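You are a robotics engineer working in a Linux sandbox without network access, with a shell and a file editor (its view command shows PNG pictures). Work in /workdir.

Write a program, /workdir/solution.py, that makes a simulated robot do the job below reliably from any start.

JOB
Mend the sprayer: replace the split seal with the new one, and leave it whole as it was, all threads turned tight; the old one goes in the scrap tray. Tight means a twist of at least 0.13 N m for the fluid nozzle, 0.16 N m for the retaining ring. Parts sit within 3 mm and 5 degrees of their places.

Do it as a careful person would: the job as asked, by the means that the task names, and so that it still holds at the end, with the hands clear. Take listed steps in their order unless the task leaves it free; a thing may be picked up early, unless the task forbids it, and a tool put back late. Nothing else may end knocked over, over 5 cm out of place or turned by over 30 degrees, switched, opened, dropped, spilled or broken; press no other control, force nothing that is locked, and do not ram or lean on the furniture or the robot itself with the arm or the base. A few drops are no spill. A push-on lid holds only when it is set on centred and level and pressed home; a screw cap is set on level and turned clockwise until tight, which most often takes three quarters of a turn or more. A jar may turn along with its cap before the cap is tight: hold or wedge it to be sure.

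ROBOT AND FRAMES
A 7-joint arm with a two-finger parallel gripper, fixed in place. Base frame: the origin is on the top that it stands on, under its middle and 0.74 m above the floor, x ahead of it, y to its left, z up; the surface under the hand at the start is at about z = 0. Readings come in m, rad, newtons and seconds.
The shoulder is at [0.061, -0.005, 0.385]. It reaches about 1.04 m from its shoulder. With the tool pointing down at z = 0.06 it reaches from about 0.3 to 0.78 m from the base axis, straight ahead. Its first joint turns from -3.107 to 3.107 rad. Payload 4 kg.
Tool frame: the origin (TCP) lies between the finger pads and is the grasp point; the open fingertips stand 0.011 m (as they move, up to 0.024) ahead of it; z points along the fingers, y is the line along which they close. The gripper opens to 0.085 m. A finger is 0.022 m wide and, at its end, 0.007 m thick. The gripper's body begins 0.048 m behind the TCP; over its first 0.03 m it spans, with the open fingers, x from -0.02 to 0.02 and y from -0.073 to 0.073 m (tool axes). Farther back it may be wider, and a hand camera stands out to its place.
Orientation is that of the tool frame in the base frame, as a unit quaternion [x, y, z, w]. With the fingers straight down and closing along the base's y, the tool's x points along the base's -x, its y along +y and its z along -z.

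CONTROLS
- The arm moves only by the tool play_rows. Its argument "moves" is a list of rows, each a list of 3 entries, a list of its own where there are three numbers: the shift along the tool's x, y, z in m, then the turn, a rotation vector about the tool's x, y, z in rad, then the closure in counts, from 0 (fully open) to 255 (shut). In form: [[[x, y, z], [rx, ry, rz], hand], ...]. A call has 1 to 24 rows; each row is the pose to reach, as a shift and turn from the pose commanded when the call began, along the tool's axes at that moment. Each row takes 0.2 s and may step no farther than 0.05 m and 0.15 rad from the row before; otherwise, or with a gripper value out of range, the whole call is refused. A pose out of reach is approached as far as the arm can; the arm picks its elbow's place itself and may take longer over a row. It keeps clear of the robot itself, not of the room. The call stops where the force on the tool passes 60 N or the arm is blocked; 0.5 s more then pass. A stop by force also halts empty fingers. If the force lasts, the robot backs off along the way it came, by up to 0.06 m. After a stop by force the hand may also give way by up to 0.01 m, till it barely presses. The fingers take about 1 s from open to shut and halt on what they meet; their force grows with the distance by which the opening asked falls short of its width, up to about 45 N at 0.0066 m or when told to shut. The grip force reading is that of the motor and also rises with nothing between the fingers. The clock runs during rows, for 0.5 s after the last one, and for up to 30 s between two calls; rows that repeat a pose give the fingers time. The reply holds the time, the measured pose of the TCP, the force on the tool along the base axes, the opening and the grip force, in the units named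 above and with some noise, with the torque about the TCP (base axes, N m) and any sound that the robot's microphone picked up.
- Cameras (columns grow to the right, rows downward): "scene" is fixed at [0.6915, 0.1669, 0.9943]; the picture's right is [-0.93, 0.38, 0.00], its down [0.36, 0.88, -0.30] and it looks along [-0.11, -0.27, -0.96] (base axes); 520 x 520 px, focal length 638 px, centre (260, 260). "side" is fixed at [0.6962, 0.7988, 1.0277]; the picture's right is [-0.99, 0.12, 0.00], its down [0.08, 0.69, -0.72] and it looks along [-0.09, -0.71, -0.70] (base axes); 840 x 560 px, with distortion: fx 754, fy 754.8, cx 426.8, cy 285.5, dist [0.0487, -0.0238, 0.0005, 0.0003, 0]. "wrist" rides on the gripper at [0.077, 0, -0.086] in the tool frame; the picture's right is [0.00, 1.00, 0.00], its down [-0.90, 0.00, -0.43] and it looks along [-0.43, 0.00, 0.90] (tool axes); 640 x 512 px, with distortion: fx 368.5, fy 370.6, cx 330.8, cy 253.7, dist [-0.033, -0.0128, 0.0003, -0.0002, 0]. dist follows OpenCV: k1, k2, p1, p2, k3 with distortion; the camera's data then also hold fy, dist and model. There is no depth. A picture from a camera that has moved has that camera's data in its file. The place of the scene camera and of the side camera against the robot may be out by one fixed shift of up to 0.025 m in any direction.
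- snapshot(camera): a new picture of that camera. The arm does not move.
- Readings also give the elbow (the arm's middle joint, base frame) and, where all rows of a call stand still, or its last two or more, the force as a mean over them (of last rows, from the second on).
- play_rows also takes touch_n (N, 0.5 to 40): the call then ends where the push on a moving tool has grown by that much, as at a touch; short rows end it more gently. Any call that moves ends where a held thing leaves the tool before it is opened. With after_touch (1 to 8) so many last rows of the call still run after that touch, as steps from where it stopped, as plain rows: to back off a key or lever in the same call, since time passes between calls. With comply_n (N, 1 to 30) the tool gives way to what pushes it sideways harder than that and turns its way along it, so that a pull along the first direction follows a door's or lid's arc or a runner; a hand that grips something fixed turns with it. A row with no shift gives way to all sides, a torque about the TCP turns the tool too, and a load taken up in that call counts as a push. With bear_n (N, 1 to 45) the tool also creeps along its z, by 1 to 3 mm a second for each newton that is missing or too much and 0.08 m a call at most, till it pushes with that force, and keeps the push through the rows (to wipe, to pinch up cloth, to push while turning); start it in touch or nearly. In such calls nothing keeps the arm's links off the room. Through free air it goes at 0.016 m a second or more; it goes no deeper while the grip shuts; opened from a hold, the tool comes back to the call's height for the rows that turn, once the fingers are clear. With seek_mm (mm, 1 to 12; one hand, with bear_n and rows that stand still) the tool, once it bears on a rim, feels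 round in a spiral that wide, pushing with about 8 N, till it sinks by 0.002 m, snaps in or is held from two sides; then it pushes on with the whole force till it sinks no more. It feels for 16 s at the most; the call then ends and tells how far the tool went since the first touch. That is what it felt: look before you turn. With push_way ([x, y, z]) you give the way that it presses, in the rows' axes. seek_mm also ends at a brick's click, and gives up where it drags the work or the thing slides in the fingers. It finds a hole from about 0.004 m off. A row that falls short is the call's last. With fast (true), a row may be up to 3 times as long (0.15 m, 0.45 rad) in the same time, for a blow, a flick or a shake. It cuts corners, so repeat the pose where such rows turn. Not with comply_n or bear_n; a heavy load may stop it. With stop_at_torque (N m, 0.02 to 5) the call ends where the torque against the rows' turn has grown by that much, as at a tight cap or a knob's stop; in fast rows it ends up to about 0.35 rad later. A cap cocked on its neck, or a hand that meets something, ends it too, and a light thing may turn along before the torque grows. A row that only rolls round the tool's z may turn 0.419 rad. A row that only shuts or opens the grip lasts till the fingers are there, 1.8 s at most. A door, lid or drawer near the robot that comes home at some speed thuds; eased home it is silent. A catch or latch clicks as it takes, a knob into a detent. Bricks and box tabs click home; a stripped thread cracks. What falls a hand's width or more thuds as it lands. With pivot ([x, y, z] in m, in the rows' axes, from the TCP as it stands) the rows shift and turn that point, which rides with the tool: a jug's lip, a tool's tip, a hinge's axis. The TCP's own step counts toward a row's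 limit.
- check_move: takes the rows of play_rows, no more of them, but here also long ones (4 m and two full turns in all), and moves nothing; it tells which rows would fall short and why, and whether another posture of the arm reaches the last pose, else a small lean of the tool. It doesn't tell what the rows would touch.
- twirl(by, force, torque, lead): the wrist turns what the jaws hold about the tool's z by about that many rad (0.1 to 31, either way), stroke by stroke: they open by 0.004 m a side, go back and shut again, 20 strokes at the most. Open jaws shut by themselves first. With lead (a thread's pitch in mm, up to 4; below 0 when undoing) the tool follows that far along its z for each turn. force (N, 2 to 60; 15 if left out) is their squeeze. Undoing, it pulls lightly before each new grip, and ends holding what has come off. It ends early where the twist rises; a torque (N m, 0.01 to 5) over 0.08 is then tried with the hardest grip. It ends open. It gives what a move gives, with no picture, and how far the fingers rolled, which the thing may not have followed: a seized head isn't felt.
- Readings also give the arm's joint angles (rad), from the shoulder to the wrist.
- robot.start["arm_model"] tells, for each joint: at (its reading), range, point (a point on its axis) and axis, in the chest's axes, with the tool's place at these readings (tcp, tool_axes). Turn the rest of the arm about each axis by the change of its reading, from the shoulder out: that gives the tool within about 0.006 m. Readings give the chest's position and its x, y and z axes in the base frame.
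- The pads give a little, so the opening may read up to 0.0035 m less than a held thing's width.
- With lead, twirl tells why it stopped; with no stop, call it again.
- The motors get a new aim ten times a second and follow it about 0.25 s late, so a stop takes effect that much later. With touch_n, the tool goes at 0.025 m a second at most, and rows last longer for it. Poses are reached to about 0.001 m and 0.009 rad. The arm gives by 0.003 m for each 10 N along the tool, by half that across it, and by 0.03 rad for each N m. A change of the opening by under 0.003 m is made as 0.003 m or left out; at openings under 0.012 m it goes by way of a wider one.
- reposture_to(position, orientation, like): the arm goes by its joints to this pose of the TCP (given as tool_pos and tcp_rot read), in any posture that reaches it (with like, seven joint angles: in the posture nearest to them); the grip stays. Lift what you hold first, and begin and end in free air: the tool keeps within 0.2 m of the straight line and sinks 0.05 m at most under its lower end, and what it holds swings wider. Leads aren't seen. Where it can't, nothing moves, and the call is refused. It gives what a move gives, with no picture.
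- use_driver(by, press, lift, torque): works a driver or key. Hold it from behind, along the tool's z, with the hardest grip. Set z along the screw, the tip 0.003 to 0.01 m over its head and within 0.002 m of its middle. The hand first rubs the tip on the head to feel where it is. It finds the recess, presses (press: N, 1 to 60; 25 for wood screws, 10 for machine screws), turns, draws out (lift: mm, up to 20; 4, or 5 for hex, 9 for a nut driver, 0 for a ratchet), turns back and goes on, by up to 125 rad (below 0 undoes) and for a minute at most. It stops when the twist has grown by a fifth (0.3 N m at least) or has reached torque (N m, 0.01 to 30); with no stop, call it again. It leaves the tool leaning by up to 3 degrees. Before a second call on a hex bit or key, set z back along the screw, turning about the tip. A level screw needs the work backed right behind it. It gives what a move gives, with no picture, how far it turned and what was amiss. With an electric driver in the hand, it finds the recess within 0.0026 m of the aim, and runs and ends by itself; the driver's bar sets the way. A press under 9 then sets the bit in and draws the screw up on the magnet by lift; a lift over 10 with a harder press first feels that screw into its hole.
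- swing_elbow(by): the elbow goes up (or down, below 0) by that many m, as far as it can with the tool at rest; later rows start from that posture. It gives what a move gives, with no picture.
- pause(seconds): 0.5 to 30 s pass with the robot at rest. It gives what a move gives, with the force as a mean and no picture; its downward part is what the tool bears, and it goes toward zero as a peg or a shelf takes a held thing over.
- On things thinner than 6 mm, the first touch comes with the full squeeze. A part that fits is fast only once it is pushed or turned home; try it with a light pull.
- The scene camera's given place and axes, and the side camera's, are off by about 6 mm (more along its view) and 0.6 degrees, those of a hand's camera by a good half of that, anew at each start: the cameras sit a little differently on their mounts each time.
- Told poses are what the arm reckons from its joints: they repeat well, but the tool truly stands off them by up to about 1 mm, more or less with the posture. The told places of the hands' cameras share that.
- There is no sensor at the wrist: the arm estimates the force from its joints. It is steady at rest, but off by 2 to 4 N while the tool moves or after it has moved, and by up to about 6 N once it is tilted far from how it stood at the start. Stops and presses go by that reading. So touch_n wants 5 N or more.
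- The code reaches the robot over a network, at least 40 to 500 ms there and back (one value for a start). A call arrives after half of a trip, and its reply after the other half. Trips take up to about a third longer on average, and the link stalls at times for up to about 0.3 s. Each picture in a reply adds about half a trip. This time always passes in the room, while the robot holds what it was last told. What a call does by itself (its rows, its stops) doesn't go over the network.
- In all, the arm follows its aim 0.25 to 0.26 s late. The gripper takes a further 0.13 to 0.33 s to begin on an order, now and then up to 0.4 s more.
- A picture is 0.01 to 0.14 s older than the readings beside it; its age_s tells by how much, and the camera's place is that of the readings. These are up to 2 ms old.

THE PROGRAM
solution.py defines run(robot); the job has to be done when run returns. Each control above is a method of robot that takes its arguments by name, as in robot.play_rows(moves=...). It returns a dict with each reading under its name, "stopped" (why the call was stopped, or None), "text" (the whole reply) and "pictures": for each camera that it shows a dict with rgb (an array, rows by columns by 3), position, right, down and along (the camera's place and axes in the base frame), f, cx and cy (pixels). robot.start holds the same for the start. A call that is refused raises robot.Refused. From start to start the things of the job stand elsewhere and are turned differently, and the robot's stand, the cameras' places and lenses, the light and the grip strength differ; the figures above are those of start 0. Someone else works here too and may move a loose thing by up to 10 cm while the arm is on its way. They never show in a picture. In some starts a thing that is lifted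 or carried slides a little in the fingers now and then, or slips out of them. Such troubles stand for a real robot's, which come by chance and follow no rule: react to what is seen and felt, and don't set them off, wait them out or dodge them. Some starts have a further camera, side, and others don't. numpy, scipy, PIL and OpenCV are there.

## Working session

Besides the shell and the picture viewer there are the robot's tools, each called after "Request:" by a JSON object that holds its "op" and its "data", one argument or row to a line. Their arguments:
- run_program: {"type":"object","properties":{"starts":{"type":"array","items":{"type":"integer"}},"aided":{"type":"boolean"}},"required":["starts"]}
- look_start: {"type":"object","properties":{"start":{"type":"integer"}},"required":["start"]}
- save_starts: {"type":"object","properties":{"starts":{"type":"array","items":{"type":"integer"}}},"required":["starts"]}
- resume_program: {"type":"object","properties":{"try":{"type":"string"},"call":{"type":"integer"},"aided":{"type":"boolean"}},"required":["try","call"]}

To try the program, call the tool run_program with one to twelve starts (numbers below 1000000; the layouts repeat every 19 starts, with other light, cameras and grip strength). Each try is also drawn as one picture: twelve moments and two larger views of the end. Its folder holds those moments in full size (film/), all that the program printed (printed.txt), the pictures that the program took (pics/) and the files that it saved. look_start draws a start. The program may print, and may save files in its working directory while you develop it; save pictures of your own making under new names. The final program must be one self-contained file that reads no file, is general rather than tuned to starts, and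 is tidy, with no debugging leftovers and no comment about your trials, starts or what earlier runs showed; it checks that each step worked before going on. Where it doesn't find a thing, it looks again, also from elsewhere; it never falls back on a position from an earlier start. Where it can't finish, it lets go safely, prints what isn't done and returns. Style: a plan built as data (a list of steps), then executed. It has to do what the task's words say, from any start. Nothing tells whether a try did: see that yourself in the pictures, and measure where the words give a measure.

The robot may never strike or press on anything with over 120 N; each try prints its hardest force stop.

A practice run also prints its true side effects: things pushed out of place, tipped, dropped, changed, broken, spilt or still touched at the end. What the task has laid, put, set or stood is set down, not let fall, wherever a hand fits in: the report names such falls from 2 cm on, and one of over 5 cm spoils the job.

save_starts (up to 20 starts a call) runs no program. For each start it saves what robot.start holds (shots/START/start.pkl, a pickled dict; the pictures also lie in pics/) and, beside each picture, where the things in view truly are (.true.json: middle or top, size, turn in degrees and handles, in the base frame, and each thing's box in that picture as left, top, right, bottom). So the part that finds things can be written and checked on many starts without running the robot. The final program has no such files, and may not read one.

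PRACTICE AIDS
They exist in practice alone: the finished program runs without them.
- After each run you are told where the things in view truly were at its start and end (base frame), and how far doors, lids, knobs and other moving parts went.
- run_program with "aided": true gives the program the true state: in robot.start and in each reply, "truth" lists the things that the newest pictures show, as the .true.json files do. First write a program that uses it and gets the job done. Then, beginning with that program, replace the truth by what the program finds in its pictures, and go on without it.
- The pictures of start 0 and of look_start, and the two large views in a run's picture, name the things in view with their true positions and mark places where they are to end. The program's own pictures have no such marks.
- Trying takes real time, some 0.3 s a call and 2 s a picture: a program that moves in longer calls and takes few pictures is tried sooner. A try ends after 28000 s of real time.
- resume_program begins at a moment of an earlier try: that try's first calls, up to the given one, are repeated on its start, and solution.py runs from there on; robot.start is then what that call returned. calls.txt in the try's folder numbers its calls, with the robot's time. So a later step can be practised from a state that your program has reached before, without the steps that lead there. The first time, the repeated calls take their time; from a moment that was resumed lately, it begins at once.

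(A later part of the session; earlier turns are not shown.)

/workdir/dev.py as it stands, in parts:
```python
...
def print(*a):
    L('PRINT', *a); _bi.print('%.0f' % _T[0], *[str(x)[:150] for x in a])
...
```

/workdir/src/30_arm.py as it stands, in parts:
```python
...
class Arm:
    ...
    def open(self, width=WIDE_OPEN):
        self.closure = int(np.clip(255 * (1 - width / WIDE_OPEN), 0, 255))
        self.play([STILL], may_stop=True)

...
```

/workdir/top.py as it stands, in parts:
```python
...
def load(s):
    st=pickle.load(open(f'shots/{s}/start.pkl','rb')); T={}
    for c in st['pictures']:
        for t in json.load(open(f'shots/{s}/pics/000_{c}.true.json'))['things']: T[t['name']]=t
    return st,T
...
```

Request:
{"op": "run_program", "data": {
  "starts": [151,152,153,154,155,156,157,158,159,160,161,162],
  "aided": true
}}

```text
start 151: the program ran to its end; ended at 670 s after 386 calls; force stops 0; side effects: none; picture: runs/027_start151/film.png
truly, at the start (base frame, m): new seal middle [0.706, 0.008, 0.004], turned 3.0 degrees; air cap middle [0.548, 0.053, 0.13], turned 135.0 degrees; fluid nozzle middle [0.548, 0.053, 0.126], turned 135.0 degrees; retaining ring middle [0.548, 0.053, 0.107], turned 135.0 degrees; gun scrap top [0.185, 0.292, 0.004], turned 140.0 degrees; gun leaflet middle [0.388, -0.206, 0.133], turned 153.0 degrees
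truly, at the end (base frame, m): new seal middle [0.549, 0.054, 0.102], turned 8.0 degrees; air cap middle [0.548, 0.054, 0.13], turned 135.0 degrees; fluid nozzle middle [0.548, 0.053, 0.126], turned 37.0 degrees; retaining ring middle [0.548, 0.053, 0.107], turned 57.0 degrees; split seal middle [0.182, 0.291, 0.008], turned 121.0 degrees; gun scrap top [0.185, 0.292, 0.004], turned 140.0 degrees; gun leaflet middle [0.388, -0.206, 0.133], turned 153.0 degrees
670 The sprayer is mended.

start 152: the program ran to its end; ended at 691 s after 411 calls; force stops 0; side effects: none; picture: runs/027_start152/film.png
truly, at the start (base frame, m): new seal middle [0.656, -0.217, 0.004], turned -150.0 degrees; air cap middle [0.619, -0.088, 0.13], turned 135.0 degrees; retaining ring middle [0.619, -0.088, 0.107], turned 135.0 degrees; gun scrap top [0.391, 0.065, 0.004], turned 144.0 degrees; scrap tray middle [0.391, 0.065, 0.013], turned 144.0 degrees
truly, at the end (base frame, m): new seal middle [0.619, -0.088, 0.102], turned -141.0 degrees; air cap middle [0.619, -0.088, 0.13], turned 135.0 degrees; fluid nozzle middle [0.619, -0.088, 0.126], turned 39.0 degrees; retaining ring middle [0.619, -0.088, 0.107], turned 56.0 degrees; split seal middle [0.387, 0.064, 0.008], turned 155.0 degrees; gun scrap top [0.391, 0.065, 0.004], turned 144.0 degrees; gun leaflet middle [0.428, -0.281, 0.133], turned 123.0 degrees; scrap tray middle [0.391, 0.065, 0.013], turned 144.0 degrees
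691 The sprayer is mended.

start 153: the program ran to its end; ended at 840 s after 484 calls; force stops 0; side effects: none; picture: runs/027_start153/film.png
truly, at the start (base frame, m): new seal middle [0.296, 0.276, 0.004], turned -133.0 degrees; air cap middle [0.442, -0.124, 0.13], turned -45.0 degrees; fluid nozzle middle [0.442, -0.124, 0.126], turned -45.0 degrees; retaining ring middle [0.442, -0.124, 0.107], turned -45.0 degrees; gun scrap top [0.715, -0.27, 0.004], turned -70.0 degrees; gun leaflet middle [0.743, 0.057, 0.133], turned -58.0 degrees
truly, at the end (base frame, m): new seal middle [0.442, -0.124, 0.102], turned 159.0 degrees; air cap middle [0.442, -0.124, 0.13], turned -44.0 degrees; fluid nozzle middle [0.442, -0.124, 0.126], turned 166.0 degrees; retaining ring middle [0.442, -0.124, 0.107], turned -124.0 degrees; split seal middle [0.722, -0.273, 0.008], turned -49.0 degrees; gun scrap top [0.715, -0.27, 0.004], turned -70.0 degrees; gun leaflet middle [0.743, 0.057, 0.133], turned -58.0 degrees
406 Setback (screw the fluid nozzle on tight): stopped in row 7: the held thing left the tool; the commanded pose is now the measured one
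463 Setback (screw the fluid nozzle on tight): stopped in row 5: the held thing left the tool; the commanded pose is now the measured one
840 The sprayer is mended.

start 154: the program ran to its end; ended at 763 s after 408 calls; force stops 0; side effects: none; picture: runs/027_start154/film.png
truly, at the start (base frame, m): new seal middle [0.674, 0.383, 0.004], turned -94.0 degrees; air cap middle [0.583, 0.265, 0.13], turned -135.0 degrees; retaining ring middle [0.583, 0.265, 0.107], turned -135.0 degrees; gun scrap top [0.392, -0.058, 0.004], turned -149.0 degrees; scrap tray middle [0.392, -0.058, 0.013], turned -149.0 degrees; gun leaflet middle [0.813, 0.117, 0.133], turned -139.0 degrees
truly, at the end (base frame, m): new seal middle [0.584, 0.265, 0.102], turned -109.0 degrees; air cap middle [0.583, 0.265, 0.13], turned -136.0 degrees; fluid nozzle middle [0.583, 0.265, 0.126], turned 129.0 degrees; retaining ring middle [0.583, 0.265, 0.107], turned 148.0 degrees; gun scrap top [0.392, -0.058, 0.004], turned -149.0 degrees; gun leaflet middle [0.813, 0.117, 0.133], turned -139.0 degrees
763 The sprayer is mended.

start 155: the program ran to its end; ended at 828 s after 435 calls; force stops 0; side effects: none; picture: runs/027_start155/film.png
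truly, at the start (base frame, m): new seal middle [0.656, -0.167, 0.004], turned -12.0 degrees; air cap middle [0.654, -0.053, 0.13], turned 135.0 degrees; retaining ring middle [0.654, -0.053, 0.107], turned 135.0 degrees; gun scrap top [0.417, 0.216, 0.004], turned 175.0 degrees; scrap tray middle [0.417, 0.216, 0.013], turned 175.0 degrees
truly, at the end (base frame, m): new seal middle [0.655, -0.053, 0.102], turned -32.0 degrees; air cap middle [0.654, -0.053, 0.13], turned 135.0 degrees; fluid nozzle middle [0.654, -0.053, 0.126], turned 39.0 degrees; retaining ring middle [0.654, -0.053, 0.107], turned 58.0 degrees; split seal middle [0.415, 0.213, 0.008], turned 171.0 degrees; gun scrap top [0.417, 0.216, 0.004], turned 175.0 degrees; gun leaflet middle [0.453, -0.349, 0.133], turned 130.0 degrees
827 The sprayer is mended.

start 156: the program ran to its end; ended at 749 s after 388 calls; force stops 0; side effects: none; picture: runs/027_start156/film.png
truly, at the start (base frame, m): new seal middle [0.717, 0.05, 0.004], turned -92.0 degrees; air cap middle [0.583, 0.018, 0.13], turned 135.0 degrees; retaining ring middle [0.583, 0.018, 0.107], turned 135.0 degrees; gun scrap top [0.258, 0.212, 0.004], turned 146.0 degrees; scrap tray middle [0.258, 0.212, 0.013], turned 146.0 degrees
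truly, at the end (base frame, m): new seal middle [0.583, 0.018, 0.102], turned -95.0 degrees; air cap middle [0.584, 0.018, 0.13], turned 136.0 degrees; fluid nozzle middle [0.583, 0.018, 0.126], turned 34.0 degrees; retaining ring middle [0.583, 0.018, 0.107], turned 57.0 degrees; split seal middle [0.254, 0.211, 0.008], turned -179.0 degrees; gun scrap top [0.259, 0.212, 0.004], turned 146.0 degrees; gun leaflet middle [0.489, -0.274, 0.133], turned 132.0 degrees
749 The sprayer is mended.

start 157: the program ran to its end; ended at 748 s after 452 calls; force stops 0; side effects: none; picture: runs/027_start157/film.png
truly, at the start (base frame, m): new seal middle [0.756, -0.201, 0.004], turned -62.0 degrees; air cap middle [0.5, -0.225, 0.13], turned -180.0 degrees; fluid nozzle middle [0.5, -0.225, 0.126], turned -180.0 degrees; retaining ring middle [0.5, -0.225, 0.107], turned 180.0 degrees; gun scrap top [0.158, -0.419, 0.004], turned 175.0 degrees; gun leaflet middle [0.41, -0.608, 0.133], turned -176.0 degrees
truly, at the end (base frame, m): new seal middle [0.5, -0.225, 0.102], turned -73.0 degrees; air cap middle [0.499, -0.225, 0.13], turned -180.0 degrees; fluid nozzle middle [0.5, -0.225, 0.126], turned 83.0 degrees; retaining ring middle [0.5, -0.225, 0.107], turned 95.0 degrees; gun scrap top [0.158, -0.419, 0.004], turned 175.0 degrees
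748 The sprayer is mended.

start 158: the program ran to its end; ended at 783 s after 482 calls; force stops 0; side effects: none; picture: runs/027_start158/film.png
truly, at the start (base frame, m): new seal middle [0.196, -0.275, 0.004], turned -64.0 degrees; air cap middle [0.477, 0.018, 0.13], turned 45.0 degrees; fluid nozzle middle [0.477, 0.018, 0.126], turned 45.0 degrees; retaining ring middle [0.477, 0.018, 0.107], turned 45.0 degrees; gun scrap top [0.658, 0.355, 0.004], turned 77.0 degrees; gun leaflet middle [0.274, 0.299, 0.133], turned 50.0 degrees
truly, at the end (base frame, m): new seal middle [0.478, 0.018, 0.102], turned 1.0 degrees; air cap middle [0.478, 0.018, 0.13], turned 45.0 degrees; fluid nozzle middle [0.477, 0.018, 0.126], turned -71.0 degrees; retaining ring middle [0.477, 0.018, 0.107], turned -33.0 degrees; split seal middle [0.66, 0.359, 0.008], turned 75.0 degrees; gun scrap top [0.659, 0.355, 0.004], turned 77.0 degrees; gun leaflet middle [0.274, 0.299, 0.133], turned 50.0 degrees
369 Setback (put on the air baffle): the fingers missed the air baffle
783 The sprayer is mended.

start 159: the program ran to its end; ended at 708 s after 414 calls; force stops 0; side effects: none; picture: runs/027_start159/film.png
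truly, at the start (base frame, m): new seal middle [0.136, 0.83, 0.004], turned 10.0 degrees; air cap middle [0.225, 0.5, 0.13], turned -90.0 degrees; retaining ring middle [0.225, 0.5, 0.107], turned -90.0 degrees; gun scrap top [0.325, 0.144, 0.004], turned -115.0 degrees; scrap tray middle [0.325, 0.144, 0.013], turned -115.0 degrees
truly, at the end (base frame, m): new seal middle [0.225, 0.5, 0.102], turned -4.0 degrees; air cap middle [0.225, 0.501, 0.13], turned -91.0 degrees; fluid nozzle middle [0.225, 0.5, 0.126], turned 175.0 degrees; retaining ring middle [0.225, 0.5, 0.107], turned -167.0 degrees; split seal middle [0.327, 0.142, 0.008], turned -135.0 degrees; gun scrap top [0.325, 0.144, 0.004], turned -115.0 degrees
708 The sprayer is mended.

start 160: the program ran to its end; ended at 747 s after 431 calls; force stops 0; side effects: none; picture: runs/027_start160/film.png
truly, at the start (base frame, m): new seal middle [0.621, -0.047, 0.004], turned 29.0 degrees; air cap middle [0.583, 0.018, 0.13], turned 135.0 degrees; retaining ring middle [0.583, 0.018, 0.107], turned 135.0 degrees; gun scrap top [0.345, 0.229, 0.004], turned 112.0 degrees; gun leaflet middle [0.339, -0.189, 0.133], turned 127.0 degrees
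truly, at the end (base frame, m): new seal middle [0.584, 0.019, 0.102], turned -52.0 degrees; air cap middle [0.584, 0.018, 0.13], turned 135.0 degrees; fluid nozzle middle [0.583, 0.018, 0.126], turned 40.0 degrees; retaining ring middle [0.583, 0.018, 0.107], turned 58.0 degrees; split seal middle [0.343, 0.229, 0.008], turned 173.0 degrees; gun scrap top [0.345, 0.229, 0.004], turned 112.0 degrees; gun leaflet middle [0.339, -0.189, 0.133], turned 127.0 degrees
747 The sprayer is mended.

start 161: the program ran to its end; ended at 834 s after 457 calls; force stops 0; side effects: none; picture: runs/027_start161/film.png
truly, at the start (base frame, m): new seal middle [0.642, 0.383, 0.004], turned 89.0 degrees; air cap middle [0.583, 0.265, 0.13], turned -135.0 degrees; retaining ring middle [0.583, 0.265, 0.107], turned -135.0 degrees; gun scrap top [0.484, -0.057, 0.004], turned -152.0 degrees
truly, at the end (base frame, m): new seal middle [0.584, 0.266, 0.102], turned 64.0 degrees; air cap middle [0.584, 0.265, 0.13], turned -136.0 degrees; fluid nozzle middle [0.583, 0.265, 0.126], turned 126.0 degrees; retaining ring middle [0.583, 0.265, 0.107], turned 146.0 degrees; gun scrap top [0.484, -0.057, 0.004], turned -152.0 degrees; gun leaflet middle [0.806, -0.03, 0.133], turned -130.0 degrees
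434 Setback (put on the air baffle): the air baffle has slid in the fingers
834 The sprayer is mended.

start 162: the program ran to its end; ended at 779 s after 459 calls; force stops 0; side effects: none; picture: runs/027_start162/film.png
truly, at the start (base frame, m): new seal middle [0.001, 0.358, 0.004], turned 124.0 degrees; air cap middle [0.4, 0.225, 0.13], turned 0.0 degrees; fluid nozzle middle [0.4, 0.225, 0.126], turned 0.0 degrees; retaining ring middle [0.4, 0.225, 0.107], turned 0.0 degrees; gun scrap top [0.748, 0.209, 0.004], turned 15.0 degrees; gun leaflet middle [0.509, 0.629, 0.133], turned 8.0 degrees; scrap tray middle [0.748, 0.209, 0.013], turned 15.0 degrees
truly, at the end (base frame, m): new seal middle [0.4, 0.225, 0.102], turned 57.0 degrees; air cap middle [0.401, 0.225, 0.13], turned 0.0 degrees; fluid nozzle middle [0.4, 0.225, 0.126], turned -96.0 degrees; retaining ring middle [0.4, 0.225, 0.107], turned -73.0 degrees; split seal middle [0.752, 0.211, 0.008], turned -17.0 degrees; gun scrap top [0.749, 0.21, 0.004], turned 15.0 degrees
209 Setback (take off the air cap): stopped in row 3: the held thing left the tool; the commanded pose is now the measured one
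470 Setback (screw the fluid nozzle on tight): the fluid nozzle has slid in the fingers
779 The sprayer is mended.
```

```bash
cd /workdir; for s in $(seq 151 162); do echo -n "$s: "; grep -h twist_borne runs/027_start$s/log.txt | sed -E 's/.*twist_borne +(\w+) \w+ -> (\S+).*/\1:\2/' | tr '\n' ' '; echo; done; grep -n "twist_borne\|mount  fluid\|PRINT" runs/027_start153/log.txt | cut -c1-200; sed -n '/mount  fluid/,/height_on_gun/p' runs/027_start153/log.txt | cut -c1-200 | tail -90
```

```text
151: fluid:0.1633 fluid:0.2633 retaining:0.7933 retaining:0.6433 
152: fluid:0.0300 fluid:0.1833 fluid:0.1033 fluid:0.1900 retaining:0.5600 retaining:0.5567 
153: fluid:0.3267 fluid:0.1933 retaining:0.9633 retaining:0.7067 
154: fluid:0.1600 fluid:0.2567 retaining:0.5400 retaining:0.7133 
155: fluid:0.0700 fluid:0.0800 fluid:0.2833 fluid:0.1967 retaining:0.3900 retaining:0.4400 
156: fluid:0.2933 fluid:0.2633 retaining:0.4967 retaining:0.6167 
157: fluid:0.1033 fluid:0.1700 fluid:0.0700 fluid:0.1667 retaining:0.5600 retaining:0.5433 
158: fluid:0.1400 fluid:0.1967 fluid:0.1267 fluid:0.1533 fluid:-0.0100 fluid:0.1733 retaining:0.4467 retaining:0.5767 
159: fluid:0.1933 fluid:0.1833 retaining:0.6867 retaining:0.6633 
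160: fluid:0.1867 fluid:0.1533 fluid:0.2167 retaining:0.6500 retaining:0.6333 
161: fluid:0.1567 fluid:0.2233 fluid:0.1600 fluid:0.2500 retaining:0.6767 retaining:0.6067 
162: fluid:0.1867 fluid:0.1633 retaining:0.8800 retaining:0.7267 
288: 406.1 #234 PRINT Setback (screw the fluid nozzle on tight): stopped in row 7: the held thing left the tool; the commanded pose is now the measured one
420: 463.2 #263 PRINT Setback (screw the fluid nozzle on tight): stopped in row 5: the held thing left the tool; the commanded pose is now the measured one
671: 588.0 #329 mount  fluid nozzle -> None ([0.442, -0.124, 0.13], -175.0, 0)
701: 643.4 #358 twist_borne  fluid nozzle -> 0.3267 ([0.442, -0.124, 0.126], 167.0, 0)
716: 659.2 #372 twist_borne  fluid nozzle -> 0.1933 ([0.442, -0.124, 0.126], 166.0, 0)
807: 801.1 #455 twist_borne  retaining ring -> 0.9633 ([0.442, -0.124, 0.107], -124.0, 0)
820: 815.5 #467 twist_borne  retaining ring -> 0.7067 ([0.442, -0.124, 0.107], -124.0, 0)
837: 839.5 #484 PRINT The sprayer is mended.
 588.0 #329 mount  fluid nozzle -> None ([0.442, -0.124, 0.13], -175.0, 0)
 589.0 #330   . play_ 2  [0.4415, -0.1231, 0.1451] F [-0.6, 0.1, 3.6] Tz -0.06 w 0.0187 j [-0.066, -0.077] 
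 591.4 #331   . play_ 7  [0.4417, -0.1234, 0.1448] F [2.0, -1.6, -0.4] Tz -0.04 w 0.0187 j [0.833, -1.677] 
 592.6 #332   . play_ 1  [0.4408, -0.123, 0.1452] F [-0.6, -0.2, 2.5] Tz -0.1 w 0.0275 j [0.833, -1.684] 
 596.8 #333   . play_ 13  [0.4409, -0.1235, 0.1454] F [-0.9, 0.0, 1.0] Tz 0.31 w 0.0275 j [-0.974, 1.588] 
 597.8 #334   . play_ 2  [0.4407, -0.1234, 0.144] F [-0.2, -0.3, 1.8] Tz 0.2 w 0.0275 j [-0.969, 1.581] 
 599.6 #335   . play_ 1  [0.4412, -0.1229, 0.1439] F [0.2, 0.7, 1.9] Tz 0.05 w 0.0187 j [-0.965, 1.574] 
 603.8 #336   . play_ 13 {'stop_at_torque': 0.4} [0.4409, -0.1238, 0.1427] F [0.8, -1.4, 1.8] Tz 0.05 w 0.0187 j [0.984, -1.58] 
 605.0 #337   . play_ 1  [0.4408, -0.1238, 0.1426] F [0.5, -1.0, 1.5] Tz 0.05 w 0.0275 j [0.984, -1.581] 
 609.3 #338   . play_ 13  [0.4407, -0.1238, 0.1425] F [-0.3, -0.8, 2.0] Tz -0.02 w 0.0275 j [-0.942, 1.593] 
 610.3 #339   . play_ 2  [0.4406, -0.1237, 0.1428] F [0.0, -0.8, 1.7] Tz 0.01 w 0.0275 j [-0.941, 1.592] 
 611.6 #340   . play_ 1  [0.441, -0.123, 0.1428] F [0.0, -0.9, 1.6] Tz -0.03 w 0.0187 j [-0.941, 1.59] 
 616.3 #341   . play_ 13 {'stop_at_torque': 0.4} [0.4408, -0.1237, 0.1415] F [-1.7, -3.8, 2.2] Tz 0.02 w 0.0187 j [0.991, -1.574] 
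 617.5 #342   . play_ 1  [0.441, -0.1232, 0.1415] F [-0.7, 0.4, 1.9] Tz -0.04 w 0.0275 j [0.99, -1.576] 
 621.7 #343   . play_ 13  [0.4411, -0.1236, 0.1422] F [-0.3, -1.0, 1.5] Tz -0.05 w 0.0275 j [-0.942, 1.6] 
 622.6 #344   . play_ 2  [0.4412, -0.1234, 0.1421] F [-0.4, -0.7, 1.9] Tz -0.03 w 0.0275 j [-0.939, 1.599] 
 623.8 #345   . play_ 1  [0.4416, -0.1231, 0.1422] F [0.3, 0.2, 2.1] Tz 0.02 w 0.0187 j [-0.939, 1.599] 
 628.0 #346   . play_ 13 {'stop_at_torque': 0.4} [0.4411, -0.1235, 0.1408] F [0.1, 0.2, 3.4] Tz -0.07 w 0.0187 j [0.878, -1.648] 
 629.5 #347   . play_ 1  [0.4411, -0.1236, 0.1408] F [-0.5, 0.7, 3.5] Tz -0.09 w 0.0267 j [0.878, -1.648] 
 632.8 #348   . play_ 10  [0.4412, -0.1229, 0.141] F [-1.8, -0.4, 0.6] Tz -0.08 w 0.0267 j [-0.382, 0.817] 
 633.8 #349   . play_ 2  [0.441, -0.1228, 0.1408] F [-2.2, -0.9, 0.4] Tz -0.17 w 0.0267 j [-0.387, 0.824] 
 635.1 #350   . play_ 1  [0.4415, -0.1232, 0.1408] F [-0.2, -2.0, 0.5] Tz -0.18 w 0.0187 j [-0.387, 0.824] 
 637.5 #351   . play_ 7  [0.4416, -0.1238, 0.1403] F [1.2, 0.2, 1.1] Tz 0.19 w 0.0187 j [0.264, -0.939] 
 638.3 #352   . play_ 1  [0.4416, -0.1237, 0.1404] F [1.9, -0.3, 1.6] Tz 0.22 w 0.0187 j [0.271, -0.958] 
 639.1 #353   . play_ 1  [0.4415, -0.1234, 0.1403] F [1.5, -0.7, 2.0] Tz 0.19 w 0.0187 j [0.279, -0.979] 
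 639.9 #354   . play_ 1  [0.4417, -0.1233, 0.1404] F [-0.9, -0.1, 2.3] Tz 0.35 w 0.0187 j [0.288, -0.998] 
 640.6 #355   . play_ 1  [0.4417, -0.1229, 0.1404] F [-0.7, 0.6, 2.7] Tz 0.43 w 0.0187 j [0.295, -1.021] 
 641.4 #356   . play_ 1  [0.4417, -0.1231, 0.1404] F [0.5, 1.4, 2.2] Tz 0.32 w 0.0187 j [0.3, -1.038] 
 642.2 #357   . play_ 1  [0.4417, -0.1232, 0.1404] F [-0.6, 0.7, 3.7] Tz 0.35 w 0.0187 j [0.312, -1.063] 
 643.4 #358   . play_ 1  [0.4417, -0.1231, 0.1403] F [-0.4, 0.1, 1.9] Tz 0.04 w 0.0267 j [0.316, -1.07] 
 643.4 #358 twist_borne  fluid nozzle -> 0.3267 ([0.442, -0.124, 0.126], 167.0, 0)
 644.1 #359   . play_ 1  [0.4417, -0.1231, 0.1403] F [-0.4, 0.3, 1.9] Tz 0.02 w 0.0267 j [0.316, -1.07] 
 646.7 #360   . play_ 7  [0.4417, -0.1227, 0.1406] F [-0.7, -1.0, 0.5] Tz 0.19 w 0.0267 j [-0.391, 0.824] 
 647.6 #361   . play_ 2  [0.4399, -0.1238, 0.141] F [-0.3, -0.4, 1.3] Tz 0.04 w 0.0267 j [-0.391, 0.822] 
 648.6 #362   . play_ 2  [0.44, -0.1237, 0.141] F [-0.3, -0.3, 1.2] Tz 0.03 w 0.0267 j [-0.391, 0.822] 
 649.6 #363   . play_ 2  [0.441, -0.1236, 0.1408] F [-1.2, -0.6, 1.4] Tz 0.28 w 0.0267 j [-0.391, 0.824] 
 651.0 #364   . play_ 1  [0.4412, -0.124, 0.141] F [-0.8, -1.2, 1.6] Tz 0.04 w 0.0187 j [-0.382, 0.815] 
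 653.4 #365   . play_ 7  [0.4415, -0.1235, 0.1408] F [0.2, -1.6, 1.4] Tz 0.2 w 0.0187 j [0.274, -0.956] 
 654.1 #366   . play_ 1  [0.4416, -0.1234, 0.1407] F [-0.8, -1.1, 1.3] Tz 0.16 w 0.0187 j [0.281, -0.974] 
 654.9 #367   . play_ 1  [0.4416, -0.1232, 0.1407] F [-1.0, -0.3, 0.8] Tz 0.16 w 0.0187 j [0.286, -0.991] 
 655.7 #368   . play_ 1  [0.4416, -0.1231, 0.1407] F [-1.8, -0.8, 1.5] Tz 0.31 w 0.0187 j [0.295, -1.014] 
 656.5 #369   . play_ 1  [0.4416, -0.123, 0.1407] F [-0.8, -0.9, 1.2] Tz 0.27 w 0.0187 j [0.304, -1.035] 
 657.2 #370   . play_ 1  [0.4415, -0.1232, 0.1407] F [1.0, 1.5, 2.5] Tz 0.37 w 0.0187 j [0.309, -1.054] 
 658.0 #371   . play_ 1  [0.4415, -0.1234, 0.1407] F [0.5, -0.6, 2.1] Tz 0.42 w 0.0187 j [0.316, -1.072] 
 659.2 #372   . play_ 1  [0.4415, -0.1234, 0.1406] F [0.0, -0.8, 2.2] Tz 0.16 w 0.0267 j [0.319, -1.079] 
 659.2 #372 twist_borne  fluid nozzle -> 0.1933 ([0.442, -0.124, 0.126], 166.0, 0)
 660.4 #373   . play_ 1  [0.4415, -0.1234, 0.1406] F [0.0, -0.7, 2.2] Tz 0.17 w 0.0467 j [0.319, -1.079] 
 662.0 #374   . play_ 1  [0.4415, -0.1234, 0.1406] F [0.0, -0.6, 2.1] Tz 0.18 w 0.0853 j [0.319, -1.079] 
 663.1 #375   . play_ 3  [0.4412, -0.1234, 0.1721] F [0.7, 1.1, 1.6] Tz 0.06 w 0.0853 j [0.361, -1.11] 
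 664.3 #376   . play_ 3  [0.4407, -0.1233, 0.172] F [-0.3, -1.1, -0.4] Tz 0.05 w 0.0853 j [0.401, -1.216] 
 669.6 #378   . play_ 23  [0.4405, -0.1234, 0.1722] F [0.4, 0.0, 1.9] Tz 0.11 w 0.0853 j [-0.36, 0.864] 
 671.0 #379   . play_ 4  [0.4408, -0.1232, 0.1723] F [-0.9, 0.2, 1.8] Tz -0.15 w 0.0853 j [-0.463, 1.15] 
 671.0 #380 height_on_gun  fluid nozzle -> -0.0001 ([0.442, -0.124, 0.126], 166.0, 0)
```

```bash
cd /workdir && for s in $(seq 151 162); do echo -n "$s: "; grep -h "GUN" runs/027_start$s/log.txt | sed -E 's/.*\] (\S+) .*\(.*/\1/' | cut -c1-6 | tr '\n' ' '; grep -h "twist_borne\|mount  fl\|mount  ret" runs/027_start$s/log.txt | sed -E 's/.*twist_borne +(\w)\w+ \w+ -> (\S{4}).*\], (\S+), .*/\1:\2@\3/; s/.*mount.*\], (\S+), .*/| m@\1/' | tr '\n' ' '; echo; done; grep -n "^" runs/027_start158/log.txt | sed -n '/mount  fluid/,/height_on_gun/p' | cut -c1-170 | head -70
```

```text
151: 135.11 | m@55.0 f:0.16@38.0 f:0.26@37.0 | m@58.0 r:0.79@57.0 r:0.64@57.0 
152: 134.99 | m@57.0 f:0.03@42.0 f:0.18@41.0 f:0.10@40.0 f:0.19@39.0 | m@57.0 r:0.56@56.0 r:0.55@56.0 
153: -44.97 | m@-175.0 f:0.32@167.0 f:0.19@166.0 | m@-123.0 r:0.96@-124.0 r:0.70@-124.0 
154: -135.0 | m@147.0 f:0.16@130.0 f:0.25@129.0 | m@149.0 r:0.54@148.0 r:0.71@148.0 
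155: 135.14 | m@58.0 f:0.07@42.0 f:0.08@41.0 f:0.28@40.0 f:0.19@39.0 | m@58.0 r:0.39@58.0 r:0.44@58.0 
156: 135.08 | m@52.0 f:0.29@36.0 f:0.26@34.0 | m@58.0 r:0.49@57.0 r:0.61@57.0 
157: 179.93 | m@103.0 f:0.10@85.0 f:0.17@85.0 f:0.07@84.0 f:0.16@83.0 | m@96.0 r:0.56@95.0 r:0.54@95.0 
158: 45.127 | m@-36.0 f:0.14@-67.0 f:0.19@-68.0 f:0.12@-69.0 f:0.15@-70.0 f:-0.0@-71.0 f:0.17@-71.0 | m@-32.0 r:0.44@-33.0 r:0.57@-33.0 
159: -89.94 | m@-167.0 f:0.19@177.0 f:0.18@175.0 | m@-167.0 r:0.68@-167.0 r:0.66@-167.0 
160: 135.02 | m@59.0 f:0.18@43.0 f:0.15@41.0 f:0.21@40.0 | m@59.0 r:0.65@58.0 r:0.63@58.0 
161: -134.9 | m@146.0 f:0.15@130.0 f:0.22@128.0 f:0.16@127.0 f:0.25@126.0 | m@147.0 r:0.67@146.0 r:0.60@146.0 
162: 0.2131 | m@-79.0 f:0.18@-95.0 f:0.16@-96.0 | m@-72.0 r:0.88@-73.0 r:0.72@-73.0 
334: 444.4 #259 mount  fluid nozzle -> None ([0.477, 0.017, 0.13], -36.0, 1)
335: 445.3 #260   . play_ 2  [0.4781, 0.0177, 0.1457] F [1.6, 1.4, 0.9] Tz 0.13 w 0.0189 j [0.07, 0.101] 
336: 447.8 #261   . play_ 7  [0.4764, 0.0174, 0.1449] F [-0.9, -0.5, -3.0] Tz 0.08 w 0.0189 j [1.093, -1.518] 
337: 449.9 #262   . play_ 1  [0.4765, 0.0174, 0.1449] F [1.5, 1.4, -0.1] Tz 0.03 w 0.0275 j [1.089, -1.52] 
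338: 454.1 #263   . play_ 13  [0.4781, 0.0168, 0.1462] F [1.2, 2.4, -0.1] Tz 0.13 w 0.0275 j [-0.935, 1.632] 
339: 455.1 #264   . play_ 2  [0.4775, 0.0178, 0.1446] F [1.3, 1.9, 1.8] Tz 0.26 w 0.0275 j [-0.932, 1.635] 
340: 456.5 #265   . play_ 1  [0.4776, 0.0177, 0.1446] F [0.6, 1.0, 1.2] Tz 0.18 w 0.0189 j [-0.934, 1.641] 
341: 460.7 #266   . play_ 13 {'stop_at_torque': 0.4} [0.4774, 0.0178, 0.1434] F [-0.9, 0.3, 0.7] Tz 0.21 w 0.0189 j [1.031, -1.587] 
342: 461.9 #267   . play_ 1  [0.4779, 0.0181, 0.1437] F [0.9, 0.4, 0.6] Tz 0.24 w 0.0269 j [1.028, -1.583] 
343: 466.1 #268   . play_ 13  [0.4785, 0.0178, 0.144] F [0.2, 0.3, 0.7] Tz 0.19 w 0.0269 j [-0.962, 1.621] 
344: 467.0 #269   . play_ 2  [0.4777, 0.018, 0.1425] F [0.5, -0.2, 1.6] Tz 0.23 w 0.0269 j [-0.956, 1.616] 
345: 468.6 #270   . play_ 1  [0.4774, 0.0179, 0.1429] F [0.7, -0.7, 1.5] Tz 0.12 w 0.0189 j [-0.956, 1.616] 
346: 472.8 #271   . play_ 13 {'stop_at_torque': 0.4} [0.4775, 0.0179, 0.1415] F [2.8, 0.2, 0.4] Tz 0.09 w 0.0189 j [0.972, -1.623] 
347: 474.0 #272   . play_ 1  [0.4776, 0.0179, 0.1415] F [3.0, 1.1, 0.2] Tz 0.12 w 0.0275 j [0.97, -1.623] 
348: 478.2 #273   . play_ 13  [0.4782, 0.018, 0.142] F [1.4, -0.5, 0.8] Tz 0.02 w 0.0275 j [-0.96, 1.621] 
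349: 479.2 #274   . play_ 2  [0.4769, 0.0182, 0.1426] F [1.9, 0.0, 0.3] Tz -0.12 w 0.0275 j [-0.958, 1.614] 
350: 480.6 #275   . play_ 1  [0.477, 0.0183, 0.1426] F [1.9, 0.0, 0.5] Tz -0.11 w 0.0189 j [-0.958, 1.614] 
351: 486.4 #276   . play_ 13 {'stop_at_torque': 0.4} [0.4769, 0.0175, 0.1412] F [2.4, -2.9, 2.2] Tz 0.1 w 0.0189 j [1.026, -1.597] 
352: 487.6 #277   . play_ 1  [0.4772, 0.0187, 0.1413] F [2.0, 0.6, 0.9] Tz 0.03 w 0.0269 j [1.021, -1.592] 
353: 490.9 #278   . play_ 10  [0.4774, 0.0178, 0.1414] F [1.5, 1.0, -0.2] Tz 0.2 w 0.0269 j [-0.37, 0.862] 
354: 491.8 #279   . play_ 2  [0.4776, 0.0181, 0.1414] F [1.1, 0.9, 0.4] Tz 0.12 w 0.0269 j [-0.368, 0.859] 
355: 493.0 #280   . play_ 1  [0.4779, 0.0179, 0.1414] F [2.1, 1.2, 0.7] Tz 0.07 w 0.0189 j [-0.368, 0.859] 
356: 495.4 #281   . play_ 7  [0.4777, 0.0182, 0.1411] F [-0.9, -0.6, 1.3] Tz 0.44 w 0.0189 j [0.305, -0.915] 
357: 496.2 #282   . play_ 1  [0.4776, 0.0182, 0.1411] F [0.2, 1.0, 1.4] Tz 0.39 w 0.0189 j [0.312, -0.934] 
358: 497.0 #283   . play_ 1  [0.4776, 0.0183, 0.1411] F [0.0, -0.2, 0.9] Tz 0.26 w 0.0189 j [0.321, -0.958] 
359: 497.7 #284   . play_ 1  [0.4777, 0.0182, 0.1411] F [-0.3, 1.1, 0.7] Tz 0.31 w 0.0189 j [0.33, -0.981] 
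360: 498.5 #285   . play_ 1  [0.4777, 0.0181, 0.1411] F [1.2, 1.5, 0.9] Tz 0.44 w 0.0189 j [0.337, -0.998] 
361: 499.3 #286   . play_ 1  [0.4777, 0.0181, 0.1411] F [1.1, 0.8, 0.2] Tz 0.42 w 0.0189 j [0.346, -1.023] 
362: 500.0 #287   . play_ 1  [0.4772, 0.0183, 0.1414] F [1.4, 0.9, 0.5] Tz 0.46 w 0.0189 j [0.354, -1.045] 
363: 501.2 #288   . play_ 1  [0.4771, 0.0183, 0.1413] F [1.7, 1.1, -0.1] Tz 0.3 w 0.0275 j [0.354, -1.047] 
364: 501.2 #288 twist_borne  fluid nozzle -> 0.1400 ([0.477, 0.018, 0.126], -67.0, 0)
365: 502.0 #289   . play_ 1  [0.4772, 0.0183, 0.1414] F [1.7, 1.2, -0.1] Tz 0.3 w 0.0275 j [0.354, -1.047] 
366: 504.6 #290   . play_ 7  [0.4782, 0.0187, 0.1411] F [1.3, 2.3, 0.2] Tz 0.0 w 0.0275 j [-0.363, 0.862] 
367: 505.6 #291   . play_ 2  [0.4778, 0.0186, 0.1409] F [0.6, 1.7, -0.5] Tz -0.08 w 0.0275 j [-0.363, 0.86] 
368: 507.0 #292   . play_ 1  [0.4773, 0.0179, 0.1407] F [-0.8, 1.8, 0.6] Tz -0.03 w 0.0189 j [-0.363, 0.862] 
369: 509.6 #293   . play_ 7  [0.4772, 0.0183, 0.1404] F [-0.7, -0.9, 1.2] Tz 0.32 w 0.0189 j [0.309, -0.909] 
370: 510.4 #294   . play_ 1  [0.4772, 0.0183, 0.1404] F [0.1, -0.4, 1.3] Tz 0.29 w 0.0189 j [0.318, -0.932] 
371: 511.2 #295   . play_ 1  [0.4772, 0.0183, 0.1404] F [0.0, -0.3, 0.8] Tz 0.17 w 0.0189 j [0.325, -0.949] 
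372: 512.0 #296   . play_ 1  [0.4772, 0.0184, 0.1404] F [0.0, 0.3, 1.0] Tz 0.23 w 0.0189 j [0.342, -0.984] 
373: 512.8 #297   . play_ 1  [0.4772, 0.0184, 0.1404] F [0.3, 0.3, 0.1] Tz 0.37 w 0.0189 j [0.347, -1.002] 
374: 513.5 #298   . play_ 1  [0.4772, 0.0184, 0.1404] F [1.1, -0.1, 0.2] Tz 0.32 w 0.0189 j [0.356, -1.025] 
375: 514.3 #299   . play_ 1  [0.4772, 0.0183, 0.1404] F [1.8, -0.2, -0.5] Tz 0.26 w 0.0189 j [0.361, -1.044] 
376: 515.3 #300   . play_ 1  [0.4773, 0.0183, 0.1403] F [2.0, 0.0, -0.9] Tz 0.12 w 0.0275 j [0.365, -1.051] 
377: 515.3 #300 twist_borne  fluid nozzle -> 0.1967 ([0.477, 0.018, 0.126], -68.0, 0)
378: 516.1 #301   . play_ 1  [0.4773, 0.0183, 0.1403] F [2.0, 0.0, -0.8] Tz 0.12 w 0.0275 j [0.365, -1.051] 
379: 518.6 #302   . play_ 7  [0.4777, 0.0177, 0.1408] F [1.4, 0.5, 0.1] Tz 0.23 w 0.0275 j [-0.36, 0.871] 
380: 519.6 #303   . play_ 2  [0.4778, 0.0175, 0.1417] F [1.2, 0.8, -0.1] Tz 0.1 w 0.0275 j [-0.358, 0.862] 
381: 521.0 #304   . play_ 1  [0.4775, 0.0176, 0.1417] F [-0.1, 1.3, 1.3] Tz 0.08 w 0.0189 j [-0.358, 0.862] 
382: 523.4 #305   . play_ 7  [0.4775, 0.0177, 0.1416] F [-1.2, -1.7, 1.3] Tz 0.36 w 0.0189 j [0.318, -0.913] 
383: 524.1 #306   . play_ 1  [0.4775, 0.0177, 0.1416] F [1.6, 0.2, 0.6] Tz 0.38 w 0.0189 j [0.325, -0.932] 
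384: 524.9 #307   . play_ 1  [0.4775, 0.0175, 0.1416] F [0.9, 1.2, 2.1] Tz 0.35 w 0.0189 j [0.333, -0.956] 
385: 525.7 #308   . play_ 1  [0.4775, 0.0175, 0.1416] F [0.4, 0.8, 1.3] Tz 0.28 w 0.0189 j [0.342, -0.979] 
386: 526.5 #309   . play_ 1  [0.4775, 0.0176, 0.1416] F [1.0, 0.0, 0.9] Tz 0.35 w 0.0189 j [0.347, -0.995] 
387: 527.2 #310   . play_ 1  [0.4774, 0.0178, 0.1416] F [1.0, 0.1, 1.2] Tz 0.38 w 0.0189 j [0.358, -1.021] 
388: 528.0 #311   . play_ 1  [0.4774, 0.0176, 0.1416] F [0.3, 0.6, 0.8] Tz 0.4 w 0.0189 j [0.365, -1.042] 
389: 529.2 #312   . play_ 1  [0.4774, 0.0176, 0.1416] F [0.6, 0.6, 0.8] Tz 0.25 w 0.0275 j [0.365, -1.042] 
390: 529.2 #312 twist_borne  fluid nozzle -> 0.1267 ([0.477, 0.018, 0.126], -69.0, 0)
391: 530.0 #313   . play_ 1  [0.4774, 0.0176, 0.1416] F [0.4, 0.7, 0.7] Tz 0.25 w 0.0275 j [0.365, -1.042] 
392: 532.5 #314   . play_ 7  [0.4778, 0.0181, 0.1407] F [-0.8, 3.2, 1.4] Tz 0.36 w 0.0275 j [-0.356, 0.873] 
393: 533.5 #315   . play_ 2  [0.4778, 0.0181, 0.1419] F [-1.2, 3.0, 0.9] Tz 0.26 w 0.0275 j [-0.356, 0.869] 
394: 534.7 #316   . play_ 1  [0.4775, 0.0182, 0.1419] F [-1.3, 3.0, 2.0] Tz 0.22 w 0.0189 j [-0.356, 0.869] 
395: 537.1 #317   . play_ 7  [0.4772, 0.018, 0.1415] F [-1.0, -0.8, 1.4] Tz 0.17 w 0.0189 j [0.314, -0.901] 
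396: 537.8 #318   . play_ 1  [0.4774, 0.0178, 0.1415] F [-2.2, -2.1, 4.1] Tz 0.26 w 0.0189 j [0.323, -0.923] 
397: 538.6 #319   . play_ 1  [0.4774, 0.0176, 0.1415] F [0.6, -1.6, 1.5] Tz 0.19 w 0.0189 j [0.332, -0.948] 
398: 539.4 #320   . play_ 1  [0.4774, 0.0177, 0.1415] F [0.6, -1.8, 2.6] Tz 0.29 w 0.0189 j [0.346, -0.974] 
399: 540.2 #321   . play_ 1  [0.4773, 0.018, 0.1415] F [1.4, 0.5, 1.5] Tz 0.27 w 0.0189 j [0.354, -0.998] 
400: 540.9 #322   . play_ 1  [0.4774, 0.0177, 0.1415] F [0.2, -0.8, 1.4] Tz 0.26 w 0.0189 j [0.363, -1.023] 
401: 541.8 #323   . play_ 1  [0.4774, 0.0176, 0.1415] F [0.6, -1.6, 0.5] Tz 0.2 w 0.0189 j [0.37, -1.042] 
402: 543.0 #324   . play_ 1  [0.4776, 0.0183, 0.1415] F [1.8, -0.3, 0.4] Tz 0.09 w 0.0275 j [0.372, -1.045] 
403: 543.0 #324 twist_borne  fluid nozzle -> 0.1533 ([0.477, 0.018, 0.126], -70.0, 0)
```

```bash
cd /workdir && sed -n '/mount  fluid/,/height_on_gun/p' runs/027_start155/log.txt | cut -c1-170 | head -45; head -5 runs/027_start155/calls.txt; sed -n '270,285p' runs/027_start155/calls.txt; for s in $(seq 151 162); do python - <<EOF
import pickle,glob
f=sorted(glob.glob('runs/027_start$s/p0*.pkl'))
g=[pickle.load(open(x,'rb'))[1] for x in f]
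print($s, sorted({(r['width'],r['grasp_force']) for r in g if r['grasp_force']>5})[:8])
EOF
done
```

```text
 461.4 #236 mount  fluid nozzle -> None ([0.654, -0.053, 0.13], 58.0, 0)
 462.6 #237   . play_ 2  [0.6543, -0.0536, 0.1465] F [-2.5, 0.4, 1.0] Tz 0.17 w 0.0189 j [-0.096, -0.058] 
 465.5 #238   . play_ 7  [0.6543, -0.0533, 0.146] F [-1.7, 0.8, -0.8] Tz 0.05 w 0.0189 j [0.935, -1.96] 
 467.2 #239   . play_ 1  [0.6554, -0.0533, 0.1458] F [1.6, 0.1, 0.3] Tz 0.04 w 0.0266 j [0.93, -1.955] 
 472.1 #240   . play_ 13  [0.6548, -0.0535, 0.1465] F [0.7, 0.9, 0.9] Tz -0.07 w 0.0266 j [-1.091, 1.894] 
 473.3 #241   . play_ 2  [0.6549, -0.0538, 0.1454] F [1.2, 0.8, 1.6] Tz 0.12 w 0.0266 j [-1.087, 1.89] 
 474.7 #242   . play_ 1  [0.6549, -0.0537, 0.1454] F [1.5, 0.9, 1.5] Tz 0.11 w 0.0189 j [-1.087, 1.89] 
 479.6 #243   . play_ 13 {'stop_at_torque': 0.4} [0.6544, -0.0534, 0.1444] F [-1.5, 2.4, 0.6] Tz -0.09 w 0.0189 j [0.969, -1.941] 
 480.9 #244   . play_ 1  [0.6549, -0.0545, 0.1446] F [1.1, 0.5, -0.2] Tz 0.03 w 0.0278 j [0.969, -1.944] 
 485.9 #245   . play_ 13  [0.6552, -0.0549, 0.145] F [0.0, 1.0, 0.3] Tz 0.02 w 0.0278 j [-0.948, 1.955] 
 487.0 #246   . play_ 2  [0.6547, -0.0542, 0.1446] F [-0.2, 1.1, -0.6] Tz 0.02 w 0.0278 j [-0.944, 1.948] 
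 488.6 #247   . play_ 1  [0.6548, -0.0535, 0.1444] F [0.6, 2.0, -0.5] Tz 0.0 w 0.0189 j [-0.944, 1.948] 
 493.5 #248   . play_ 13 {'stop_at_torque': 0.4} [0.6542, -0.0533, 0.1433] F [-2.0, 1.8, 0.4] Tz -0.07 w 0.0189 j [1.023, -1.927] 
 494.8 #249   . play_ 1  [0.6553, -0.0531, 0.1434] F [1.1, 1.0, 0.8] Tz -0.2 w 0.0266 j [1.019, -1.922] 
 499.7 #250   . play_ 13  [0.6547, -0.0537, 0.1436] F [1.1, 0.2, 0.3] Tz -0.17 w 0.0266 j [-0.976, 1.937] 
 500.8 #251   . play_ 2  [0.6547, -0.0536, 0.1434] F [1.1, 0.3, 0.2] Tz -0.07 w 0.0266 j [-0.974, 1.939] 
 502.4 #252   . play_ 1  [0.6548, -0.0535, 0.1434] F [1.4, 0.3, 0.5] Tz -0.14 w 0.0189 j [-0.974, 1.939] 
 509.2 #253   . play_ 13 {'stop_at_torque': 0.4} [0.6539, -0.0535, 0.1425] F [0.9, 0.8, 1.0] Tz 0.05 w 0.0189 j [0.881, -1.969] 
 510.6 #254   . play_ 1  [0.6539, -0.0535, 0.1424] F [1.3, 1.1, 0.8] Tz 0.04 w 0.0278 j [0.881, -1.969] 
 514.3 #255   . play_ 10  [0.6545, -0.0544, 0.1423] F [0.4, 1.9, 0.2] Tz -0.03 w 0.0278 j [-0.901, 0.71] 
 515.5 #256   . play_ 2  [0.6546, -0.0543, 0.1418] F [0.3, 2.0, 0.1] Tz -0.02 w 0.0278 j [-0.897, 0.71] 
 517.0 #257   . play_ 1  [0.6546, -0.0543, 0.1419] F [-0.4, 1.6, 1.3] Tz -0.17 w 0.0189 j [-0.897, 0.719] 
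 519.6 #258   . play_ 7  [0.6543, -0.0531, 0.1423] F [-3.3, 0.0, 1.6] Tz 0.14 w 0.0189 j [0.965, -0.688] 
 520.6 #259   . play_ 1  [0.6543, -0.0533, 0.1423] F [-1.1, 0.8, 1.6] Tz 0.0 w 0.0189 j [0.967, -0.716] 
 521.5 #260   . play_ 1  [0.6543, -0.0536, 0.1423] F [-0.5, 0.3, 3.3] Tz 0.16 w 0.0189 j [0.969, -0.742] 
 522.5 #261   . play_ 1  [0.6542, -0.0539, 0.1423] F [0.4, 0.2, 3.0] Tz 0.19 w 0.0189 j [0.974, -0.771] 
 523.4 #262   . play_ 1  [0.6541, -0.054, 0.1423] F [0.2, 0.4, 4.2] Tz 0.22 w 0.0189 j [0.977, -0.798] 
 524.5 #263   . play_ 1  [0.6541, -0.054, 0.1423] F [1.8, 0.4, 1.1] Tz -0.02 w 0.0189 j [0.983, -0.829] 
 525.5 #264   . play_ 1  [0.6541, -0.0539, 0.1423] F [1.5, 0.6, 0.3] Tz 0.16 w 0.0189 j [0.984, -0.852] 
 526.8 #265   . play_ 1  [0.654, -0.0539, 0.1422] F [1.0, 0.7, 0.2] Tz 0.05 w 0.0278 j [0.986, -0.857] 
 526.8 #265 twist_borne  fluid nozzle -> 0.0700 ([0.654, -0.053, 0.126], 42.0, 0)
 527.8 #266   . play_ 1  [0.6541, -0.0539, 0.1423] F [1.3, 0.6, 0.3] Tz 0.05 w 0.0278 j [0.986, -0.857] 
 530.7 #267   . play_ 7  [0.6543, -0.054, 0.1423] F [0.7, 1.1, 0.7] Tz -0.17 w 0.0278 j [-0.908, 0.714] 
 531.9 #268   . play_ 2  [0.6545, -0.054, 0.1416] F [0.6, 1.5, 0.5] Tz -0.17 w 0.0278 j [-0.906, 0.712] 
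 533.5 #269   . play_ 1  [0.6546, -0.0541, 0.1417] F [1.3, 1.1, 0.9] Tz -0.3 w 0.0189 j [-0.904, 0.712] 
 536.1 #270   . play_ 7  [0.6544, -0.0532, 0.1421] F [-2.1, 1.3, 0.0] Tz 0.22 w 0.0189 j [0.96, -0.691] 
 537.0 #271   . play_ 1  [0.6545, -0.0534, 0.1421] F [-3.1, 1.1, 0.8] Tz 0.1 w 0.0189 j [0.965, -0.719] 
 538.0 #272   . play_ 1  [0.6545, -0.0537, 0.142] F [-3.0, 1.5, 0.0] Tz 0.12 w 0.0189 j [0.969, -0.749] 
 539.1 #273   . play_ 1  [0.6543, -0.054, 0.142] F [0.3, 0.9, 0.4] Tz 0.09 w 0.0189 j [0.974, -0.78] 
 540.0 #274   . play_ 1  [0.6544, -0.0541, 0.142] F [-1.3, 1.3, 0.4] Tz 0.12 w 0.0189 j [0.976, -0.805] 
 540.9 #275   . play_ 1  [0.6543, -0.054, 0.142] F [1.0, 0.8, 0.4] Tz 0.13 w 0.0189 j [0.979, -0.838] 
 541.9 #276   . play_ 1  [0.6543, -0.0542, 0.142] F [-0.8, 0.9, 0.3] Tz 0.11 w 0.0189 j [0.983, -0.862] 
 543.3 #277   . play_ 1  [0.6546, -0.0533, 0.1413] F [1.8, 1.1, 0.6] Tz 0.04 w 0.0278 j [0.983, -0.869] 
 543.3 #277 twist_borne  fluid nozzle -> 0.0800 ([0.654, -0.053, 0.126], 41.0, 0)
 544.2 #278   . play_ 1  [0.6546, -0.0533, 0.1414] F [1.9, 1.1, 0.6] Tz 0.03 w 0.0278 j [0.983, -0.869] 
1 1.4 s play_rows
2 9.8 s reposture_to
3 10.0 s snapshot
4 10.6 s snapshot
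5 11.3 s snapshot
270 536.1 s play_rows
271 537.0 s play_rows
272 538.0 s play_rows
273 539.1 s play_rows
274 540.0 s play_rows
275 540.9 s play_rows
276 541.9 s play_rows
277 543.3 s play_rows
278 544.2 s play_rows
279 547.1 s play_rows
280 548.2 s play_rows
281 549.8 s play_rows
282 552.4 s play_rows
283 553.4 s play_rows
284 554.3 s play_rows
285 555.5 s play_rows
151 [(0.0189, 46.1), (0.0189, 46.2), (0.0275, 45.3), (0.0275, 46.3), (0.0304, 46.3), (0.0307, 46.0), (0.0317, 45.5), (0.0317, 46.2)]
152 [(0.0189, 40.5), (0.0189, 40.9), (0.0275, 40.4), (0.0275, 41.9), (0.0304, 40.5), (0.0304, 41.1), (0.0307, 41.0), (0.0317, 41.2)]
153 [(0.0187, 45.7), (0.0187, 46.0), (0.028, 45.6), (0.028, 45.7), (0.0307, 45.4), (0.0307, 45.7), (0.0307, 46.2), (0.0315, 45.1)]
154 [(0.0189, 39.7), (0.0189, 40.6), (0.0273, 39.5), (0.0273, 39.8), (0.03, 39.6), (0.03, 39.8), (0.03, 40.1), (0.0308, 39.5)]
155 [(0.0189, 49.5), (0.0189, 49.7), (0.0274, 49.1), (0.0274, 49.6), (0.0303, 50.2), (0.0307, 49.9), (0.0307, 50.3), (0.0314, 49.6)]
156 [(0.0187, 45.5), (0.0187, 45.9), (0.0274, 45.8), (0.0274, 45.9), (0.0299, 45.5), (0.031, 44.9), (0.031, 45.3), (0.031, 45.7)]
157 [(0.0189, 47.7), (0.0189, 48.0), (0.0275, 48.0), (0.0275, 48.3), (0.03, 47.4), (0.03, 47.5), (0.03, 48.0), (0.0309, 47.7)]
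158 [(0.0189, 42.5), (0.0189, 43.5), (0.0272, 42.5), (0.0272, 42.9), (0.0299, 43.1), (0.0308, 42.6), (0.0308, 43.0), (0.032, 42.6)]
159 [(0.0189, 41.4), (0.0189, 41.7), (0.0272, 41.0), (0.0272, 42.0), (0.0299, 41.8), (0.0299, 41.9), (0.0313, 41.4), (0.0313, 41.9)]
160 [(0.0188, 46.7), (0.0188, 47.5), (0.0272, 46.7), (0.0272, 47.3), (0.03, 47.4), (0.0308, 46.7), (0.0308, 46.9), (0.0312, 46.3)]
161 [(0.0188, 41.9), (0.0188, 42.1), (0.0272, 41.6), (0.0272, 41.8), (0.03, 41.7), (0.0308, 41.2), (0.0308, 41.8), (0.0308, 42.1)]
162 [(0.0189, 45.5), (0.0189, 45.6), (0.0189, 46.3), (0.0272, 45.9), (0.0275, 46.2), (0.0307, 45.6), (0.0307, 46.1), (0.032, 46.5)]
```

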